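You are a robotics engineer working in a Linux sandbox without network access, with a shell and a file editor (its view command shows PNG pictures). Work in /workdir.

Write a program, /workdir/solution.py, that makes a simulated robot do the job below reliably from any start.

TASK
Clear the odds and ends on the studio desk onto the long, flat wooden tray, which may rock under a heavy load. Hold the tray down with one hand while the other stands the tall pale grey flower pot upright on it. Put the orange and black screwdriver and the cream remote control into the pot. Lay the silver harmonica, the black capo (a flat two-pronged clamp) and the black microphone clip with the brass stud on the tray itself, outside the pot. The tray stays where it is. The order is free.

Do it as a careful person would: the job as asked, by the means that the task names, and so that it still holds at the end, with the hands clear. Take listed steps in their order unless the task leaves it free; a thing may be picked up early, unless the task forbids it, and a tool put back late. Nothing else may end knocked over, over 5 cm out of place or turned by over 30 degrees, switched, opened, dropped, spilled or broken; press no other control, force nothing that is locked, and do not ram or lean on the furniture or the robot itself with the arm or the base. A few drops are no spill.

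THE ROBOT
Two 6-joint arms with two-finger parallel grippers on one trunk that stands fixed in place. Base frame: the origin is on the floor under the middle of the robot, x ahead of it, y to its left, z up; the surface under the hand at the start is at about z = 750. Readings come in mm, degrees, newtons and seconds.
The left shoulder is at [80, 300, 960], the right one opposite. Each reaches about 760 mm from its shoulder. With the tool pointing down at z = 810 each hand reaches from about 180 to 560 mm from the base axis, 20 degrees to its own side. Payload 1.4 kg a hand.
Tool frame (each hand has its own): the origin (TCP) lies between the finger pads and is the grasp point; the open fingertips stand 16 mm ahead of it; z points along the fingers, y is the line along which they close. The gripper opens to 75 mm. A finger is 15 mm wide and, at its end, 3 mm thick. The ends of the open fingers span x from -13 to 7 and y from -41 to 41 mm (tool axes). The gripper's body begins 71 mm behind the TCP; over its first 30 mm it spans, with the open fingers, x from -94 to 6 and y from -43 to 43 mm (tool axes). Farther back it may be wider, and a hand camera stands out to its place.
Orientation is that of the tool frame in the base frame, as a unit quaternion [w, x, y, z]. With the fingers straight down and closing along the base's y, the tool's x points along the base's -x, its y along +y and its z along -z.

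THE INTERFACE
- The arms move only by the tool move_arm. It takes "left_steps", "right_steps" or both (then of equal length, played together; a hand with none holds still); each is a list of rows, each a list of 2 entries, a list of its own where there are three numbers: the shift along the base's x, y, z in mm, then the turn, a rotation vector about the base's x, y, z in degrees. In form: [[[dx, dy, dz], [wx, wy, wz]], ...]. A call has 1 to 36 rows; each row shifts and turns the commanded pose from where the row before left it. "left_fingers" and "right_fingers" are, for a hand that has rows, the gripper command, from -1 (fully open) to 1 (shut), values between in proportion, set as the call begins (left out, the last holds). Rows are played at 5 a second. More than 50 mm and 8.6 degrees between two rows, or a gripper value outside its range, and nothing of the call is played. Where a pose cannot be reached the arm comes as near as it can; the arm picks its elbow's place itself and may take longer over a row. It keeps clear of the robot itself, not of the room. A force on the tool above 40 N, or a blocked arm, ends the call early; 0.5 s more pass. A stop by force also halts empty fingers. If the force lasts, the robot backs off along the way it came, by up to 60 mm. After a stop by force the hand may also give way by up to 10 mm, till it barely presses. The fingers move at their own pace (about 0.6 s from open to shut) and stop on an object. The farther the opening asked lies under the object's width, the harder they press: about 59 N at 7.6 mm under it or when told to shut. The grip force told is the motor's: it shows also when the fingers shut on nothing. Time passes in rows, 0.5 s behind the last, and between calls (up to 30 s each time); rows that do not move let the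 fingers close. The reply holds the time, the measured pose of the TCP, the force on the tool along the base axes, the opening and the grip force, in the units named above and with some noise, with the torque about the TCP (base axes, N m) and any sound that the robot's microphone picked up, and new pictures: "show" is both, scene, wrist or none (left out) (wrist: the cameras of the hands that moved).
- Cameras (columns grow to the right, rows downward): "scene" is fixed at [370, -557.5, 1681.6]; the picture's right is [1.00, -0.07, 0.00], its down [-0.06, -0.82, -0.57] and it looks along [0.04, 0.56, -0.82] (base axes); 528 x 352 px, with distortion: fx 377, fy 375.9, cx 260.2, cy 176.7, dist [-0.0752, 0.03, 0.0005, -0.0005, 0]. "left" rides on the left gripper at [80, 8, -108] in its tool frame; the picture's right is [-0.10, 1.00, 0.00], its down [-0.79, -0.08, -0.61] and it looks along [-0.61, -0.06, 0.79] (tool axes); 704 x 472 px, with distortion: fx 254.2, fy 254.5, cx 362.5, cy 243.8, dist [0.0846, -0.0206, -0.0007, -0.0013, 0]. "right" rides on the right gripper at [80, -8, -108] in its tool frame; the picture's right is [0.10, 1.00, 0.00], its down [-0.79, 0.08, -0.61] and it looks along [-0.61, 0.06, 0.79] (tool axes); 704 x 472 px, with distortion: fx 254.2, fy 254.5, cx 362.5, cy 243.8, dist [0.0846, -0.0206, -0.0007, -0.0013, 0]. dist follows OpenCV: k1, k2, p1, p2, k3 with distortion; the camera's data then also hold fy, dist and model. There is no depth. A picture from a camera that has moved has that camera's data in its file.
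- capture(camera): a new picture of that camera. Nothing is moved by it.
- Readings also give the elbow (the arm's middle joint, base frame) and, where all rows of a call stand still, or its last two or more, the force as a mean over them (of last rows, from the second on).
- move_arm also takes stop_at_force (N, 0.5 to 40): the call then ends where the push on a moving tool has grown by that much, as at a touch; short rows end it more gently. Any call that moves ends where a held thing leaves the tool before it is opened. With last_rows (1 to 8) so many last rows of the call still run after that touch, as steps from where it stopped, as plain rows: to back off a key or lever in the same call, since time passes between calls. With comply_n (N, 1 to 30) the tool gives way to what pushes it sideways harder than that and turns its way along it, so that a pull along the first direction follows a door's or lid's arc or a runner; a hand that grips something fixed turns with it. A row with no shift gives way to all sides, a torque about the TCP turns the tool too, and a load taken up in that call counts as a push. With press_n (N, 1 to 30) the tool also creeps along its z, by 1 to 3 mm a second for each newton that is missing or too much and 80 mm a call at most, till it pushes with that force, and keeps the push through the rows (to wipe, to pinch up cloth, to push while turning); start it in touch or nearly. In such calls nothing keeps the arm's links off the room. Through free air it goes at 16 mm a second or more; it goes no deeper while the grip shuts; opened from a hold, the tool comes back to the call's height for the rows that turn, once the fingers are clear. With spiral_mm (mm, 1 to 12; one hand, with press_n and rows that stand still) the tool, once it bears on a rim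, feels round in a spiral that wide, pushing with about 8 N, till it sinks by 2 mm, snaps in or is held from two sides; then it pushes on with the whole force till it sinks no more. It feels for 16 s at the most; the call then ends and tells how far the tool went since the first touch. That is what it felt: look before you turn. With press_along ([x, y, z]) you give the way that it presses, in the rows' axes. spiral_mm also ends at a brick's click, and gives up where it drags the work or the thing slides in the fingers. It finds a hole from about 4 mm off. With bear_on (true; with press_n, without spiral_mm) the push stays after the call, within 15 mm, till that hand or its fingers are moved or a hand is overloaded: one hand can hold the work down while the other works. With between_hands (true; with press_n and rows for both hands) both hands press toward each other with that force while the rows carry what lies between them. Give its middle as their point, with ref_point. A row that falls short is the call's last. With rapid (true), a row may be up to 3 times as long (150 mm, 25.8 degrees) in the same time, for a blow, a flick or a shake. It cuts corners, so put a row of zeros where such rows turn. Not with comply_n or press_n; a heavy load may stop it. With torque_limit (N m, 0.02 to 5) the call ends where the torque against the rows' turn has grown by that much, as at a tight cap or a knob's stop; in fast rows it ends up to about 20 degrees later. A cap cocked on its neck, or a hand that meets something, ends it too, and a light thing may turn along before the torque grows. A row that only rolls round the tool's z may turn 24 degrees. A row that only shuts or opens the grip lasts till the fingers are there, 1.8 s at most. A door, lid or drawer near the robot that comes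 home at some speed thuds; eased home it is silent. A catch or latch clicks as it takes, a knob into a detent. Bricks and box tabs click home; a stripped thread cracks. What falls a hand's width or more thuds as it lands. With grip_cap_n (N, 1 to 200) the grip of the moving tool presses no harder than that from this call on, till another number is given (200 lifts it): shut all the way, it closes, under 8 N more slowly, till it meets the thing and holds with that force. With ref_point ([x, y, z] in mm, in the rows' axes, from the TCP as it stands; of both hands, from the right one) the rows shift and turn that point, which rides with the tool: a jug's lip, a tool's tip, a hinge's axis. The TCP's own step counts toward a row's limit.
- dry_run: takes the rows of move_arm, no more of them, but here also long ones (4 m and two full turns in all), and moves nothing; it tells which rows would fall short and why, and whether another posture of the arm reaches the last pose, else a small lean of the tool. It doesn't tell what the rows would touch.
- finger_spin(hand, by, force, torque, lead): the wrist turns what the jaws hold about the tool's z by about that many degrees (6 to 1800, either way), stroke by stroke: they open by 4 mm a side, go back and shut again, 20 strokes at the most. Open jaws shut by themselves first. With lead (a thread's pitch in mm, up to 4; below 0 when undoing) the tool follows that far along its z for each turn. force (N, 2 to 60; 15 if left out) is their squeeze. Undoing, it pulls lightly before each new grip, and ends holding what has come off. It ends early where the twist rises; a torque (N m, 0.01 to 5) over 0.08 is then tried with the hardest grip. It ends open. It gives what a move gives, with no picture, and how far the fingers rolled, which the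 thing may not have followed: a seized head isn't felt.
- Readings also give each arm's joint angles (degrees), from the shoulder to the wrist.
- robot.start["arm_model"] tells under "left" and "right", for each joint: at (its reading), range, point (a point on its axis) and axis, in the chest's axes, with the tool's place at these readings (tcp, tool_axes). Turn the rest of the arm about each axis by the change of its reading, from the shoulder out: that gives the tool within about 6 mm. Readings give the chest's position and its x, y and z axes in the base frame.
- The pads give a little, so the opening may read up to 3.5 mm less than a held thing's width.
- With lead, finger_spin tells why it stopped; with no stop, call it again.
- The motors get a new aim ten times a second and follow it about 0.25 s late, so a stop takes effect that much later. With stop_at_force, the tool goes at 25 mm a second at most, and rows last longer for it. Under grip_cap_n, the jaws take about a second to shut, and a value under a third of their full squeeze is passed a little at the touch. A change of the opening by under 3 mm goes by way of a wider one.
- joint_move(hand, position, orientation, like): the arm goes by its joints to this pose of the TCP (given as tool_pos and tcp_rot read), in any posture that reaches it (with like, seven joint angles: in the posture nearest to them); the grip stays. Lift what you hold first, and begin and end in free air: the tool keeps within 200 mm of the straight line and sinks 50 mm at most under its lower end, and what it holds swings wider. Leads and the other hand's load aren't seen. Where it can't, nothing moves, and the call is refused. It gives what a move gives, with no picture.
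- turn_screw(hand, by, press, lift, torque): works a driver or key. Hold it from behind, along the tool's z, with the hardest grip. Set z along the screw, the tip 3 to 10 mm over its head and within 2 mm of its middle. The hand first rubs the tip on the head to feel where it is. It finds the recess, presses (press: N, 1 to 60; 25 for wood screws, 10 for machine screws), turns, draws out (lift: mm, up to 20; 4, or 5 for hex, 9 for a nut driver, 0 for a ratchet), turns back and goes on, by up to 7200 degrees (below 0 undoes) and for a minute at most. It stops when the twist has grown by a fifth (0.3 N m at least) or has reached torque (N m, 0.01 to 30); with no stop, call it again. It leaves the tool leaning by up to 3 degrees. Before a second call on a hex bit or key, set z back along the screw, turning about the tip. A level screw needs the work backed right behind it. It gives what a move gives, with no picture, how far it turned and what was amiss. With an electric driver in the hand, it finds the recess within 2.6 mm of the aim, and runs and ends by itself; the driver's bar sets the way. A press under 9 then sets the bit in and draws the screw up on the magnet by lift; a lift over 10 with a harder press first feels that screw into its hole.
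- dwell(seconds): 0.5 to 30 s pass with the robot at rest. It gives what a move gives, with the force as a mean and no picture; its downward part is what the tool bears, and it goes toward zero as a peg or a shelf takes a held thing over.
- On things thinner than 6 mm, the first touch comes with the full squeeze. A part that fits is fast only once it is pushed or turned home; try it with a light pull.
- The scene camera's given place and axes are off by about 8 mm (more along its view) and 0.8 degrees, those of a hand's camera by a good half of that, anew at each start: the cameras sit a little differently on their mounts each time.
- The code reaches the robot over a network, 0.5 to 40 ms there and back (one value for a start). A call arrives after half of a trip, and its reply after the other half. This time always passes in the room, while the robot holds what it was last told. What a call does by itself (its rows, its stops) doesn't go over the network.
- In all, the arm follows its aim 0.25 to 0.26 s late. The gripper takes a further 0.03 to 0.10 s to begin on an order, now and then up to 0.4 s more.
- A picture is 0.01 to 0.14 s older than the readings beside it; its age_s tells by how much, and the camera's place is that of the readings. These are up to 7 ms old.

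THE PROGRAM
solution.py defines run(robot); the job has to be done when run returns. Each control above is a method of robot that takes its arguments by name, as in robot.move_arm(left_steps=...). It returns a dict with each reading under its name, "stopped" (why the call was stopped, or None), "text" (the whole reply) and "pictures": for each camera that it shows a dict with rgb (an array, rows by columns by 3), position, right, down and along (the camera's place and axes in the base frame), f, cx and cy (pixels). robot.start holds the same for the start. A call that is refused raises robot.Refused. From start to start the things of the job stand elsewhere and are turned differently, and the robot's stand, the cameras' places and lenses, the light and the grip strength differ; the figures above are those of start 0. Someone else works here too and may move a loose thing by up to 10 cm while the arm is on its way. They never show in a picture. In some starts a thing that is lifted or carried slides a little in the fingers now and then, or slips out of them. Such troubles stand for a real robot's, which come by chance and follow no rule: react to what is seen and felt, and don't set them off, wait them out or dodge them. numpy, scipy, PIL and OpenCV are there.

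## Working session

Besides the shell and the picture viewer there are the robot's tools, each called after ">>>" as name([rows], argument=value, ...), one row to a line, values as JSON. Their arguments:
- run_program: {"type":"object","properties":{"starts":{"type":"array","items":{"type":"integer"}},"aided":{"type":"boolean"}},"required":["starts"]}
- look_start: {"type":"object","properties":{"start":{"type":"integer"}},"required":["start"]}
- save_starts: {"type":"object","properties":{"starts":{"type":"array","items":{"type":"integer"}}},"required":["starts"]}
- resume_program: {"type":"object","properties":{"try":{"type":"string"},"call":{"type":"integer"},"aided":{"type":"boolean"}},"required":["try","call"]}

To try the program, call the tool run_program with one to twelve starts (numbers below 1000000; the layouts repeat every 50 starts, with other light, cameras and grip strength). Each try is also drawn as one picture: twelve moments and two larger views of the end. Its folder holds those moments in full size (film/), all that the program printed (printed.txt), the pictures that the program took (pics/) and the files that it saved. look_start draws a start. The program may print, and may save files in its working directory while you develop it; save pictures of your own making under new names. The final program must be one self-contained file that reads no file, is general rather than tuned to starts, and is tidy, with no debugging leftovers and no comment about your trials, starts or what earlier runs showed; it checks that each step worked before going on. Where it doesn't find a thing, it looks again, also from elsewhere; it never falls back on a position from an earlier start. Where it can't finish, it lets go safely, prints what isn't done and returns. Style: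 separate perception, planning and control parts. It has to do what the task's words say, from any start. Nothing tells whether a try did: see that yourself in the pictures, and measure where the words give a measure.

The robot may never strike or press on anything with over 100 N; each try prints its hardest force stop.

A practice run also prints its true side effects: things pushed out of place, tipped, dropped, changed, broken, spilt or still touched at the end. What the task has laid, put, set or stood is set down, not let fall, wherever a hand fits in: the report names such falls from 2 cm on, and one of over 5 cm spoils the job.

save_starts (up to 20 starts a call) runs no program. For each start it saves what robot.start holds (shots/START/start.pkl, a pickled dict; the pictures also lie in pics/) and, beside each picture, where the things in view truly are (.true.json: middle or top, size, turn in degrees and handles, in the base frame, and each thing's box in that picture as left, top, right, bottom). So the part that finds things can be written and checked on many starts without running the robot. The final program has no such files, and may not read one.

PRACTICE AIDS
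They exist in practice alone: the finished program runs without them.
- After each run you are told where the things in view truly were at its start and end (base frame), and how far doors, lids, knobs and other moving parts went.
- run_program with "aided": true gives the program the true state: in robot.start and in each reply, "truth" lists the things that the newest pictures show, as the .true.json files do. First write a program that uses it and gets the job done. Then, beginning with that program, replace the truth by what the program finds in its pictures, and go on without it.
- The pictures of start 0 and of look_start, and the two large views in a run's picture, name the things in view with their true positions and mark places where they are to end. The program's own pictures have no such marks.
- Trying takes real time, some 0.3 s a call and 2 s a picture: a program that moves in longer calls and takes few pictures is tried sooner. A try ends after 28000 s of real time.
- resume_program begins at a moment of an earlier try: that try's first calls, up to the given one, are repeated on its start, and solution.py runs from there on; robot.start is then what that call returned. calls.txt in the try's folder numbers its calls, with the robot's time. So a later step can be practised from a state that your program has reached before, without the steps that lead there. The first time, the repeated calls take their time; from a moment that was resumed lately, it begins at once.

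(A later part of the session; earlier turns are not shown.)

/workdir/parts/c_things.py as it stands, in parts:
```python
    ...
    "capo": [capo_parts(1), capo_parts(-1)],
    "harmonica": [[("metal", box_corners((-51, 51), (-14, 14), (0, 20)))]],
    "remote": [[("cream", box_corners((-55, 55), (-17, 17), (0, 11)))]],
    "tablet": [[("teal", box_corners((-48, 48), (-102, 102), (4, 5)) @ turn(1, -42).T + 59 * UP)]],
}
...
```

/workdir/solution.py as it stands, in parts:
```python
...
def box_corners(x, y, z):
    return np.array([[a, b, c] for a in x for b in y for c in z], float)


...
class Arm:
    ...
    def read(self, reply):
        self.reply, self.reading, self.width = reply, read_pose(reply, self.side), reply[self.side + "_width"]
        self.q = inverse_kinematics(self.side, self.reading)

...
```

```bash
cd /workdir && cat parts/f_control.py parts/g_task.py parts/x_log.py dev/build.sh
```

```text
# =============================================================================
# Control: moving a soft arm along planned poses, and feeling for contact
# =============================================================================

PLAY = np.array([0.22, 0.6, 0.4, 0.27, 0.27, 0.25])  # degrees by which friction makes each joint trail its command
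STIFFNESS = np.array([80.0, 80, 80, 10, 10, 10])  # N m per radian
WEIGHT = {"pot": 6.0, "screwdriver": 1.0, "remote": 0.4, "harmonica": 0.6, "capo": 0.4, "clip": 0.4}  # N
FAST, STEADY, SLOW, CREEP = 32.0, 20.0, 11.0, 3.5  # mm per row
STILL = [[0, 0, 0], [0, 0, 0]]


class Setback(Exception):
    """A step did not work out."""


class Arm:
    """Commands run ahead of the wanted joint angles by the friction's play, the load's sag and a learnt bias."""

    def __init__(self, robot, side):
        self.robot, self.side, self.calibration = robot, side, None
        self.read(robot.start)
        self.command, self.bias, self.free_bias, self.held = self.reading, np.zeros(6), np.zeros(6), None

    def read(self, reply):
        self.reply, self.reading, self.width = reply, read_pose(reply, self.side), reply[self.side + "_width"]
        self.q = inverse_kinematics(self.side, self.reading)

    @property
    def pose(self):
        return nudged(self.reading, self.calibration.error(self.side, self.q))

    def sag(self, q):
        if self.held is None:
            return np.zeros(np.shape(q))
        T, points, axes = arm_chain(self.side, q)
        levers = apply(T, [self.held.load.mean(0)]) - points
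        return np.degrees((np.cross(levers, -WEIGHT[self.held.thing.name] * UP) * axes).sum(-1) / 1000 / STIFFNESS)

    def lag(self):
        return inverse_kinematics(self.side, self.command) - self.q + self.sag(self.q) - self.bias

    def send(self, rows, opening=None, **options):
        if opening is not None:
            options[self.side + "_fingers"] = float(np.clip(1 - 2 * opening / OPEN, -1, 1))
        try:
            self.read(self.robot.move_arm(**{self.side + "_steps": rows}, **options))
        except self.robot.Refused as refusal:
            raise Setback(str(refusal)) from refusal
        if self.reply["stopped"]:
            self.command = self.reading
            raise Setback(self.reply["stopped"])

    def follow(self, joints, speeds, opening=None, touching=False, show=None):
        """Goes straight in joint space through the given joint readings, at a speed for each stretch."""
        path, pace = [self.q], [speeds[0]]
        for goal, speed in zip(joints, speeds):
            count = int(2 * abs(goal - path[-1]).max()) + 1
            path, pace = path + list(np.linspace(path[-1], goal, count + 1)[1:]), pace + [speed] * count
        play = [np.clip(self.lag(), -PLAY, PLAY)]
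        for step in np.diff(path, axis=0):
            play.append(np.clip(play[-1] + 8 * step, -PLAY, PLAY))
        commands = np.vstack([inverse_kinematics(self.side, self.command), np.add(path, play) - self.sag(path) + self.bias])
        T = forward_kinematics(self.side, commands)
        twists, pace = twist_between(T[:-1], T[1:]), np.array(pace)
        lengths = np.linalg.norm(twists[:, :3], axis=1) / pace, np.linalg.norm(twists[:, 3:], axis=1) / np.minimum(6, pace / 3)
        times = np.r_[0, np.cumsum(np.maximum(*lengths) + 1e-9)]
        ticks = np.linspace(0, times[-1], int(times[-1]) + 2)[1:]
        T = np.concatenate([self.command[None], forward_kinematics(self.side, np.stack([np.interp(ticks, times, c) for c in commands.T], 1))])
        rows = twist_between(T[:-1], T[1:]).reshape(-1, 2, 3).tolist() + [STILL]
        for first in range(0, len(rows), 36):
            self.send(rows[first:first + 36], opening if first == 0 else None, show=show if show and first + 36 >= len(rows) else "none")
        self.command = T[-1]
        excess = 0 * PLAY if touching else self.lag() - np.clip(self.lag(), -PLAY, PLAY)
        if self.held is None and abs(excess).max() > 1.8:  # the robot has shifted its command, as it does in pressing
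            self.command = forward_kinematics(self.side, inverse_kinematics(self.side, self.command) - excess)
        else:
            self.bias = self.bias + excess

    def move(self, poses, speed, **options):
        self.follow(self.calibration.joints(self.side, poses), [speed] * len(poses), **options)

    def line(self, goal, speed, **options):
        self.move(straight_line(self.pose, goal)[1:], speed, **options)

    def rise(self, height, obstacles, **options):
        """Goes straight up, gently at first, as far as the joints and what is overhead allow."""
        poses = shifted(self.pose, np.linspace(0, height, 9)[:, None] * UP)
        joints, headroom = self.calibration.joints(self.side, poses), obstacles.headroom(poses)
        able = (joint_margin(joints) > -2) & (headroom > min(headroom[0] - 1, 0))
        self.follow(joints[1:1 + max(1, np.cumprod(able[1:]).sum())], [2 * CREEP] + [SLOW] * 7, **options)

    def touch_down(self, goal, beyond=7.0, limit=20.0, **options):
        """Lowers the tool until it is held up; tells how far above goal that is."""
        self.line(shifted(goal, 12 * UP), SLOW, touching=True, **options)
        while True:
            self.line(shifted(goal, -beyond * UP), CREEP, touching=True)
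            height = self.pose[2, 3] - goal[2, 3]
            if height + beyond > 3.5:
                return height
            beyond += 6
            if beyond > limit:
                raise Setback("nothing was felt where the surface should be")

    def grip(self, grasp):
        self.send([STILL] * 5, opening=0)
        if not max(3, 0.55 * grasp.width) < self.width < grasp.width + 12:
            raise Setback("the fingers did not shut on the " + grasp.thing.name)
        self.held, self.free_bias = grasp, self.bias

    def holds(self):
        return self.held is not None and self.width > max(2.5, 0.4 * self.held.width)

    def check_hold(self):
        if not self.holds():
            raise Setback("the " + self.held.thing.name + " slipped out")

    def relax(self):
        """Takes the tension out of the arm once the load rests on something, so that the hand stays where it is."""
        if self.held is not None and self.held.thing.name == "pot":
            self.bias = self.free_bias
        self.held = None
        self.follow([self.q], [2 * CREEP], touching=True)

    def let_go(self, opening):
        self.held = None
        self.send([STILL] * 4, opening=opening)

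    def bear_down(self, force):
        self.send([STILL] * 5, press_n=force, press_along=[0, 0, -1], bear_on=True)


# =============================================================================
# The job
# =============================================================================

# Tool readings (place, yaw, lean) high above the desk from which the hand cameras see all of it.
SURVEY = {"left": [([370, 130, 950], -20, 0), ([460, 60, 990], -32, 22), ([500, 240, 940], -8, 14)],
          "right": [([370, -130, 950], 20, 0), ([460, -80, 990], 30, 22), ([470, -270, 990], 4, 22)]}
HOLDING_FORCE = 8.0
MAX_SETBACKS = 6  # for each thing


class Job:
    def __init__(self, robot):
        self.arms = {side: Arm(robot, side) for side in SIGN}
        self.done, self.setbacks, self.last_seen = set(), dict.fromkeys(ONTO_TRAY + INTO_POT, 0), {}
        self.pot_spot, self.holder, self.engaged = POT_SPOTS[0], None, set()
        views = [View(robot.start, side) for side in SIGN]
        for side, arm in self.arms.items():
            for place, yaw, lean in SURVEY[side]:
                way = straight_line(arm.reading, pose(place, tool_axes(yaw, lean)), 60)[1:]
                arm.follow(inverse_kinematics(side, way), [FAST] * len(way), show="wrist")
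                views.append(View(arm.reply, side))
        self.desk = Desk(views)
        for arm in self.arms.values():
            arm.calibration = self.desk.calibration

    # ---- getting about

    def obstacles(self, arm):
        return Obstacles(self.desk, arm.side, self.arms[OTHER[arm.side]].pose)

    def travel(self, arm, goal, opening=None, **options):
        held = arm.held
        way = route(self.obstacles(arm), arm.pose, goal, max(arm.width, opening or 0), held and held.load)
        if way is None:
            raise Setback("there is no free way for the " + arm.side + " arm")
        arm.move(way[1:], FAST if held is None else SLOW if held.thing.name == "pot" else STEADY, opening=opening, **options)

    def park(self, arm):
        if arm is not self.holder and np.linalg.norm(twist_between(arm.pose, PARKED[arm.side])) > 25:
            self.travel(arm, PARKED[arm.side])

    def withdraw(self, arm, **options):
        arm.rise(HOVER, self.obstacles(arm), **options)
        self.engaged.discard(arm)

    # ---- looking

    def sight(self, arm):
        """Takes in the picture of the arm's last move."""
        view = View(arm.reply, arm.side)
        self.desk.calibration.add(view)
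        return self.desk.sight(view)

    def look_at(self, point, distance, attempt, steepness=4):
        """A picture of a point by the nearest hand that can take one, or None."""
        for side in sorted(SIGN, key=lambda side: -SIGN[side] * point[1]):
            arm = self.arms[side]
            goal = look_pose(Obstacles(self.desk, side), arm.pose, point, distance, steepness, attempt)
            if goal is not None:
                self.park(self.arms[OTHER[side]])
                self.travel(arm, goal, OPEN, show="wrist")
                return self.sight(arm)
        return None

    def look_into_pot(self, attempt):
        sight = self.look_at(self.desk.things["pot"].pose[:3, 3], 350, attempt, 25)
        self.last_seen["pot"] = self.desk.things["pot"].place
        if sight and not self.desk.find("pot", [sight]):
            self.done.discard("pot")
        return sight

    def seek(self, name):
        """Looks over the desk for a thing, beginning where it was last seen."""
        first = self.last_seen.get(name, self.desk.tray)[:2]
        spots = [np.array([self.desk.front + x, self.desk.tray[1] + y]) for x in (80, 240) for y in (-360, -180, 0, 160, 320)]
        for attempt, spot in enumerate([first] + sorted(spots, key=lambda spot: np.linalg.norm(spot - first))):
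            sight = self.look_at(np.r_[spot, DESK + 80 * (name == "pot")], 330 if name == "pot" else 270, self.setbacks[name] + attempt % 2)
            if sight and self.desk.find(name, [sight]):
                return
        raise Setback("the " + name + " is nowhere to be seen")

    def lies_on_tray(self, name):
        thing = self.desk.things.get(name)
        return thing is not None and on_tray(self.desk.tray, thing.pose[:3, 3], 45 if name == "pot" else 22)

    # ---- handling

    def approach(self, name):
        """Brings a hand over a thing, and gives the grasp that fits the picture from there."""
        for _ in range(4):
            grasp, _ = plan_transfer(self.desk, name, self.pot_spot) or (None, None)
            if grasp is None:
                raise Setback("no hand can take the " + name + " to its place")
            arm, other = self.arms[grasp.side], self.arms[OTHER[grasp.side]]
            if name != "pot":
                self.park(other)
            elif self.holder is not other:
                self.release_tray()
                self.park(arm)
                self.hold_tray(other)
            self.travel(arm, shifted(grasp.pose, HOVER * UP), max(grasp.opening, 50), show="wrist")
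            sight, self.last_seen[name] = self.sight(arm), grasp.thing.place
            if not self.desk.find(name, [sight]):
                raise Setback("the " + name + " is no longer where it was")
            self.desk.note_clutter(sight)
            grasp, obstacles = grasp.following(self.desk.things[name]), self.obstacles(arm)
            if grasp and obstacles.reach(grasp.pose[None]) > -1 and obstacles.room(grasp.pose, grasp.opening, None, grasp.thing.ground, True) > 0.7:
                return arm, grasp
        raise Setback("the " + name + " does not keep still")

    def pick_up(self, arm, grasp):
        self.engaged.add(arm)
        if grasp.thing.name == "pot":
            arm.line(grasp.pose, SLOW, opening=grasp.opening, touching=True)
            above = arm.pose[2, 3] - grasp.pose[2, 3]
        else:
            above = arm.touch_down(grasp.pose, opening=grasp.opening)
        if above > 8:
            raise Setback("the fingers met something on the way down")
        arm.grip(grasp)
        del self.desk.things[grasp.thing.name]
        arm.rise(LIFT, self.obstacles(arm))
        arm.check_hold()

    def hold_tray(self, arm):
        goal = holding_pose(Obstacles(self.desk, arm.side), self.pot_spot)
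        self.travel(arm, shifted(goal, HOVER * UP), 0)
        self.holder = arm
        if abs(arm.touch_down(goal)) > 9:
            raise Setback("the holding hand is not on the tray")
        arm.bear_down(HOLDING_FORCE)

    def release_tray(self):
        if self.holder is not None:
            arm, self.holder = self.holder, None
            self.withdraw(arm)
            arm.rise(20, self.obstacles(arm))

    def set_down(self, arm, goal, ground):
        """Lowers the held thing until the surface bears it, lets go, and looks at it from above."""
        grasp = arm.held
        above = arm.touch_down(goal, limit=32)
        arm.check_hold()
        if above > 22:
            raise Setback("the " + grasp.thing.name + " is caught on something")
        thing = self.desk.things[grasp.thing.name] = grasp.released_at(arm.pose, ground)
        self.last_seen[thing.name] = thing.place
        arm.relax()
        arm.let_go(min(grasp.opening, grasp.width + (36 if thing.name == "pot" else 22)))
        self.withdraw(arm)
        arm.send([STILL] * 2, opening=max(arm.width, 56), show="wrist")
        self.desk.find(thing.name, [self.sight(arm)])

    def lower_into_pot(self, arm, way):
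        """Goes down in stages, since the thing may come to stand on what is in the pot already."""
        grasp, pot = arm.held, self.desk.things["pot"]
        for stage in np.array_split(way, max(2, len(way) // 3)):
            arm.move(stage, SLOW, touching=True)
            if np.linalg.norm((arm.pose - stage[-1])[:3, 3]) > 11:
                arm.follow([arm.q], [2 * CREEP], touching=True)
                break
        arm.check_hold()
        if apply(arm.pose, grasp.load)[:, 2].min() > pot.ground + POT_HEIGHT - 45:
            raise Setback("the " + grasp.thing.name + " is caught on the pot's rim")
        self.last_seen[grasp.thing.name] = pot.place
        arm.let_go(grasp.width + 16)
        self.withdraw(arm)

    def transfer(self, name):
        arm, grasp = self.approach(name)
        self.pick_up(arm, grasp)
        way, _ = delivery(self.obstacles(arm), grasp, self.pot_spot) or (None, None)
        if way is None:
            raise Setback("there is no room for the " + name)
        self.travel(arm, way[0])
        arm.check_hold()
        if name in INTO_POT:
            self.lower_into_pot(arm, way)
            self.look_into_pot(0)
        else:
            self.set_down(arm, way[-1], BOARD)
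            self.release_tray()
            if name not in self.desk.things:
                self.seek(name)
            if not self.lies_on_tray(name):
                raise Setback("the " + name + " is not on the tray")
        self.done.add(name)

    def free_hands(self):
        """After a setback: puts back what is still held, and lifts the hands clear."""
        for arm in list(self.engaged):
            grasp = arm.held
            if arm.holds():
                arm.rise(LIFT, self.obstacles(arm))
                self.travel(arm, shifted(grasp.pose, LIFT * UP))
                self.set_down(arm, grasp.pose, grasp.thing.ground)
                continue
            if grasp is not None:
                self.last_seen[grasp.thing.name] = grasp.released_at(arm.pose, DESK).place
            arm.relax()
            arm.let_go(max(arm.width + 10, 30))
            self.withdraw(arm)
        self.release_tray()

    # ---- the whole

    def pending(self):
        names = [name for name, count in self.setbacks.items() if name not in self.done and count < MAX_SETBACKS]
        return names if "pot" in self.done or "pot" in names else []

    def next_thing(self, names):
        """What is lost comes first, then what goes on the tray, in an order that leaves room for all."""
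        lost, for_tray = [name for name in names if name not in self.desk.things], [name for name in names if name in ONTO_TRAY]
        if lost or not for_tray:
            return (lost or names)[0]
        order, self.pot_spot = schedule(self.desk, for_tray, self.pot_spot)
        return (order or for_tray)[0]

    def recover(self):
        for _ in range(3):
            try:
                return self.free_hands()
            except Setback as setback:
                print("Setback:", setback)

    def work(self):
        while names := self.pending():
            name = self.next_thing(names)
            try:
                (self.transfer if name in self.desk.things else self.seek)(name)
            except Setback as setback:
                print("Setback:", setback)
                self.setbacks[name] += 1
                self.recover()
                if name in self.desk.things:
                    self.last_seen[name] = self.desk.things.pop(name).place
        for arm in self.arms.values():
            self.park(arm)


def run(robot):
    job = Job(robot)
    job.work()
    undone = [name for name in ONTO_TRAY + INTO_POT if name not in job.done]
    print("Not done: " + ", ".join(undone) if undone else "All is done.")


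# ---- development only ----
import pickle, time, traceback
np.set_printoptions(precision=1, suppress=True, linewidth=200)
LOG = []
import builtins
TEXT=[]
def print(*a):
    line=' '.join(map(str,a));TEXT.append(line)
    if ECHO[0] or line.startswith(('Setback','Not done','All is')): builtins.print(line)
ECHO=[False]
def describe(T):
    R=T[:3,:3];tilt=np.degrees(np.arcsin(R[2,1]));yaw=np.degrees(np.arctan2(-R[0,1],R[1,1]));M=(turn(2,yaw)@turn(0,tilt)).T@R
    return '[%d %d %d y%d l%d t%d]'%(*T[:3,3],yaw,np.degrees(np.arctan2(M[0,2],-M[2,2])),tilt)
TAG=['']
TN={'pot':'flower pot','screwdriver':'cross screwdriver','remote':'remote control','capo':'capo','clip':'microphone clip','harmonica':'harmonica'}
class Proxy:
    def __init__(s, r): s.r=r; s.start=r.start; s.Refused=r.Refused; LOG.append(('start', r.start))
    def move_arm(s, **k):
        r=s.r.move_arm(**k); r['_args']=k; LOG.append((TAG[0], r))
        snd=[l for l in r['text'].split('\n') if 'sound' in l.lower() or 'short' in l.lower()]
        if snd or r['stopped']: print('    !!', len(LOG)-1, r['stopped'], snd)
        return r
def wrap(cls, name, after):
    f=getattr(cls,name)
    def g(self,*a,**k):
        old=TAG[0]
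        if cls is Job: TAG[0]=name
        try: out=f(self,*a,**k)
        finally: TAG[0]=old
        after(self,out,*a,**k); return out
    setattr(cls,name,g)
def _f(self,out,joints,speeds,**k):
    e=twist_between(forward_kinematics(self.side,joints[-1]),self.reading)
    print('   ',len(LOG)-1,TAG[0],self.side[0],'t%.0f'%self.reply['time_s'],describe(self.pose if self.calibration else self.reading),'e',e,'w',self.width,'b',(self.bias*10).round().astype(int))
wrap(Arm,'follow',_f)
wrap(Arm,'touch_down',lambda s,o,*a,**k:print('  touch %.1f'%o))
wrap(Arm,'grip',lambda s,o,g:print('  grip',s.width,'of',g.width))
def _t(self,name):
    t=self.things.get(name);return '%s %s'%(name,None if t is None else '%s q%.2f v%d'%(t.place,t.quality,[x is t.parts for x in SHAPES[name]].index(True)))
wrap(Desk,'find',lambda s,o,n,si:print('  find',_t(s,n),*(['pic',len(LOG)-1,'own',si[0].view.own_error] if len(si)==1 and si[0] is not True else [])))
wrap(Job,'__init__',lambda s,o,r:print('tray',s.desk.calibration.scene,s.desk.calibration.lip_side))
for n in('approach','pick_up','hold_tray','release_tray','set_down','lower_into_pot','transfer','look_into_pot','recover','park','seek'): wrap(Job,n,lambda *a,**k:None)
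_plan=plan_transfer
def plan_transfer(desk,name,*a,**k):
    t0=time.time();p=_plan(desk,name,*a,**k);g=p and p[0]
    if TAG[0]=='approach' or not p: print('plan' if TAG[0] else ' (ahead)',name,a[0],g and '%s %.1f w%d o%d skew%d %s'%(g.side,g.score,g.width,g.opening,g.skew,describe(g.pose)),'%.1fs'%(time.time()-t0))
    return p
_run=run
def run(robot):
    ECHO[0]=(getattr(robot,'replay',None) is True)
    try: _run(Proxy(robot))
    finally:
        if not (getattr(robot,'replay',None) is True):
            for _,r in LOG:
                r.get('pictures',{}).pop('scene',None)
                for p in r.get('pictures',{}).values(): p.pop('rgb',None)
            open('debug.txt','w').write('\n'.join(TEXT)+'\n')
            pickle.dump(LOG,open('log.pkl','wb'))
#!/bin/sh
cd /workdir; cat parts/[a-w]_*.py > solution.py; [ "$1" = final ] || cat parts/x_log.py >> solution.py; wc -l solution.py
```

```bash
cd /workdir && cat dev/fake.py dev/logs.py dev/show.py dev/replay.py dev/world.py dev/bench.py; df -h /workdir | tail -1
```

```text
# kinematic stand-in with perception stubbed, only to catch errors and planning gaps before a try
import sys,pickle,numpy as np,builtins,time
import world
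def fake(k,quiet=False,moves=None):
    g={'__name__':'sol'};exec(compile(open('/workdir/solution.py').read(),'/workdir/solution.py','exec'),g)
    for n in('Desk','Thing','SHAPES'): setattr(world,n,g[n])
    D=world.layout(k);C=D.calibration;C.error=lambda s,q:np.zeros(6);start=world.getlog(world.SURVEYS[0])[0][1]
    C.mounts={s:g['View'](start,s).given_mount for s in g['SIGN']};truth=dict(D.things);jobs=[]
    if moves: moves(D,g);truth=dict(D.things)
    class Robot:
        replay=True;Refused=KeyError
        def __init__(s): s.start=start;s.T={h:g['read_pose'](start,h) for h in g['SIGN']};s.w={h:75 for h in s.T};s.t=0
        def move_arm(s,**a):
            r=dict(start)
            for h in s.T:
                arm=jobs[0].arms[h]
                for u,v in a.get(h+'_steps',[]):
                    assert np.linalg.norm(u)<=50 and np.linalg.norm(v)<=8.6,(u,v)
                    s.T[h]=g['nudged'](s.T[h],np.r_[u,v]);s.t+=.2
                q=g['inverse_kinematics'](h,s.T[h]);q=q+arm.sag(q);T=g['forward_kinematics'](h,q)
                if g['joint_margin'](q)<-5: print('LIMIT',k,h,q)
                if h+'_fingers' in a: s.w[h]=(1-a[h+'_fingers'])*37.5 or getattr(s,'expect',0)*(not getattr(s,'hold',0))
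                P=g['apply'](T,np.vstack([g['hand_points'](s.w[h])[0]]+([arm.held.load] if arm.held else [])))
                low=(P[:,2]-np.where(g['on_tray'](C.tray,P),758,750)).min();T[2,3]-=min(low,0)
                x,y,z,w=g['Rotation'].from_matrix(T[:3,:3]).as_quat();r[h+'_tcp_rot']=[w,x,y,z];r[h+'_tool_pos']=T[:3,3];r[h+'_width']=s.w[h]
            r['time_s']=s.t;return r
    R=Robot();J=g['Job'];init=J.__init__
    def hook(s,r): jobs.append(s);init(s,r)
    J.__init__=hook;g['Desk'].note_clutter=lambda s,v:None;J.sight=lambda s,a:True
    def find(s,n,*a): s.things.setdefault(n,truth[n]);return True
    g['Desk'].find=find;g['Desk']=lambda v:D
    grip=g['Arm'].grip
    def gr(s,grasp): R.expect=grasp.width;grip(s,grasp);R.expect=0
    g['Arm'].grip=gr
    for t in D.things.values(): t.quality=.9
    lines=[]
    if quiet: g['print']=lambda *a:lines.append(' '.join(map(str,a)))
    t0=time.time();g['run'](R)
    if quiet: print(k,'%ds'%(time.time()-t0),' | '.join(l for l in lines if l.startswith(('Set','Not','All','LIM') if quiet>1 else('plan','Set','Not','All','LIM'))).replace('plan ',''),flush=True)
    return g,jobs[0]
def job(k): fake(int(k),int(sys.argv[1]))
if __name__=='__main__':
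    import cv2;cv2.setNumThreads(1)
    from multiprocessing import Pool
    with Pool(2) as p: p.map(job,sys.argv[2:],1)
import pickle,glob,json,cv2,numpy as np
def load_log(run):
    if not run.startswith(('runs','/')): run=glob.glob('/workdir/runs/%s_*'%run)[0]
    log=pickle.load(open(run+'/log.pkl','rb'))
    for side in('left','right'):
        files=sorted(glob.glob(run+'/pics/*_%s.png'%side))
        for _,r in log:
            p=r.get('pictures',{}).get(side)
            if p is not None and 'rgb' not in p:
                f=files.pop(0);p['rgb']=np.ascontiguousarray(cv2.imread(f)[:,:,::-1])
    return log
import sys,pickle,cv2,numpy as np
def montage(ims,cols,path,w=None):
    if w: ims=[cv2.resize(i,(w,int(w*i.shape[0]/i.shape[1])),interpolation=cv2.INTER_AREA if w<i.shape[1] else cv2.INTER_CUBIC) for i in ims]
    H=max(i.shape[0] for i in ims);W=max(i.shape[1] for i in ims)
    rows=-(-len(ims)//cols);m=np.zeros((rows*H,cols*W,3),np.uint8)
    for k,i in enumerate(ims): m[k//cols*H:k//cols*H+i.shape[0],k%cols*W:k%cols*W+i.shape[1]]=i
    cv2.imwrite(path,m[:,:,::-1])
def lab(im,t):
    im=np.ascontiguousarray(im).copy();cv2.putText(im,t,(5,22),0,.7,(255,255,0),2);return im
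if __name__=='__main__':
    from logs import load_log;log=load_log(sys.argv[1]);cams=sys.argv[2].split(',')
    tags=sys.argv[5].split(',') if len(sys.argv)>5 else None
    ims=[lab(r['pictures'][c]['rgb'],f'{i} {t} {c}') for i,(t,r) in enumerate(log) for c in cams if c in r.get('pictures',{}) and (not tags or t in tags or str(i) in tags)]
    montage(ims,int(sys.argv[3]),'/workdir/pics/v.png',int(sys.argv[4]))
# feeds a try's recorded replies to the program, to look at its decisions again
import sys,runpy,pickle,numpy as np
sys.path.insert(0,'/workdir/dev')
from logs import load_log
class End(BaseException): pass
class Replay:
    replay=True;Refused=KeyError
    def __init__(s,log,n): s.log=log[:n];s.start=log[0][1];s.k=0
    def move_arm(s,**k):
        s.k+=1
        if s.k>=len(s.log): raise End
        return s.log[s.k][1]
def replay(run,n=None,file='/workdir/solution.py'):
    g={'__name__':'sol'};exec(compile(open(file).read(),file,'exec'),g);J=g['Job'];init=J.__init__;jobs=[]
    def hook(s,r): jobs.append(s);init(s,r)
    J.__init__=hook
    try: g['run'](Replay(load_log(run),n))
    except End: pass
    return g,jobs[0]
if __name__=='__main__': replay(sys.argv[1],int(sys.argv[2]) if len(sys.argv)>2 else None)
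# layouts built from the saved truth, for trying the planner without the robot
from load import *
import copy
NAMES={'pot':'flower pot','screwdriver':'cross screwdriver','remote':'remote control','capo':'capo','clip':'microphone clip','harmonica':'harmonica'}
def base():
    if not os.path.exists('/tmp/base.pkl'):
        D=Desk(views_of(SURVEYS[0]));pickle.dump((D.wood_seen,D.other_seen),open('/tmp/base.pkl','wb'))
    return pickle.load(open('/tmp/base.pkl','rb'))
W,O=base()
class Cal:
    def joints(s,side,T): return inverse_kinematics(side,T)
def layout(k):
    t={}
    for c in('left','right','scene'): t.update(TRUTH(k,c))
    o=np.array(t['capo']['centre'][:2])-[574,-48];D=Desk.__new__(Desk);C=D.calibration=Cal();tr=t['keyboard tray']
    C.tray=np.r_[tr['centre'][:2],(tr['yaw']+180)%180-90];C.scene=np.r_[C.tray,348+o[0]];C.lip_side=-1 if tr['yaw']<0 else 1
    sh=(int(round((o[0]+2)/2)),int(round((o[1]-50)/2)));D.wood_seen=np.roll(W,sh,(1,2));D.other_seen=np.roll(O,sh,(1,2))
    D.things={'tablet':Thing('tablet',SHAPES['tablet'][0],[680+o[0],42+o[1],0],DESK)}
    for n,tn in NAMES.items():
        c=np.array(t[tn]['centre'][:2],float);yaw=t[tn]['yaw']+{'remote':90,'capo':90,'clip':90}.get(n,0);v=0
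        if n=='clip':
            if t[tn]['tilt']: v=1
            else: c+=turn(2,yaw)[:2,1]*9
        D.things[n]=Thing(n,SHAPES[n][v],np.r_[c,0 if n=='pot' else yaw],DESK)
    return D
def describe(T):
    R=T[:3,:3];tilt=np.degrees(np.arcsin(R[2,1]));yaw=np.degrees(np.arctan2(-R[0,1],R[1,1]));M=(turn(2,yaw)@turn(0,tilt)).T@R
    return '[%d %d %d y%d l%d t%d]'%(*T[:3,3],yaw,np.degrees(np.arctan2(M[0,2],-M[2,2])),tilt)
# true against best false quality for each thing in each survey
from load import *
import world
from multiprocessing import Pool
cv2.setNumThreads(1)
def survey(run):
    f='/tmp/cal_'+run.split('/')[-1]+'.pkl'
    from logs import load_log
    V=[View(r,s) for t,r in load_log(run) for s in SIGN if s in r.get('pictures',{})][:8]
    if os.path.exists(f):
        C=Calibration.__new__(Calibration);d,vs=pickle.load(open(f,'rb'));C.__dict__.update(d);C.views=V
        for v,x in zip(V,vs): v.__dict__.update(x)
        return C
    C=Calibration(V);pickle.dump(({k:v for k,v in C.__dict__.items() if k!='views'},[{k:x for k,x in v.__dict__.items() if k!='lens'} for v in V]),open(f,'wb'));return C
def truth(run,C):
    L=world.layout(int(run.split('start')[-1])%50);o=np.r_[C.tray[:2]-L.tray[:2],0]
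    return {n:Thing(n,SHAPES[n][[p is t.parts for p in world.SHAPES[n]].index(True)],t.place+o,DESK) for n,t in L.things.items()}
def one(run):
    C=survey(run);T=truth(run,C);D=Desk.__new__(Desk);D.calibration=C;D.wood_seen=0;S=[D.sight(v) for v in C.views];done=[];out=[];ims=[]
    allowed=(PLAN[...,0]>C.scene[3])&(PLAN[...,0]<C.scene[3]+360)&(abs(PLAN[...,1]-C.tray[1])<520)
    for n in SHAPES:
        if n=='tablet': continue
        for s in S: s.hide(done)
        t=fit(S,T[n]);done.append(t)
        for s in S: s.hide(done)
        allowed=D.possible_cells(n);t.quality*=allowed[plan_cell(t.place)];f=max(search(S,n,C.tray,allowed&(np.linalg.norm(PLAN[...,:2]-t.place[:2],axis=-1)>40)),key=lambda f:f.quality*allowed[plan_cell(f.place)]);f.quality*=allowed[plan_cell(f.place)]
        out.append('%s %.2f/%.2f e%2d (%4d %4d)'%(n[:3],t.quality,f.quality,np.linalg.norm(t.place[:2]-T[n].place[:2]),*(f.place[:2]-C.tray[:2]+[450,-10])))
    return run.split('/')[-1][:3]+'s'+run.split('start')[-1].ljust(3)+' '.join(out)
RUNS=sorted(r for r in glob.glob('/workdir/runs/0[1-9]*') if os.path.exists(r+'/log.pkl') and r.split('/')[-1]>'011' and '012_' not in r)
if __name__=='__main__':
    with Pool(2) as p:
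        for l in p.imap(one,[r for r in RUNS if len(sys.argv)<2 or any(a in r for a in sys.argv[1:])]): print(l,flush=True)
/dev/vda        252G  2.5G   79G   3% /
```

```bash
cd /workdir && python - <<'E'
p='parts/c_things.py';s=open(p).read()
h='    "harmonica": [[("metal", box_corners((-51, 51), (-14, 14), (0, 20)))]],\n'
r='    "remote": [[("cream", box_corners((-55, 55), (-17, 17), (0, 11)))]],\n'
s=s.replace(h+r,r+h);open(p,'w').write(s)
E
dev/build.sh; grep -n '"harmonica": \[\[\|"remote": \[\[' solution.py
```

```text
1597 solution.py
515:    "remote": [[("cream", box_corners((-55, 55), (-17, 17), (0, 11)))]],
516:    "harmonica": [[("metal", box_corners((-51, 51), (-14, 14), (0, 20)))]],
```

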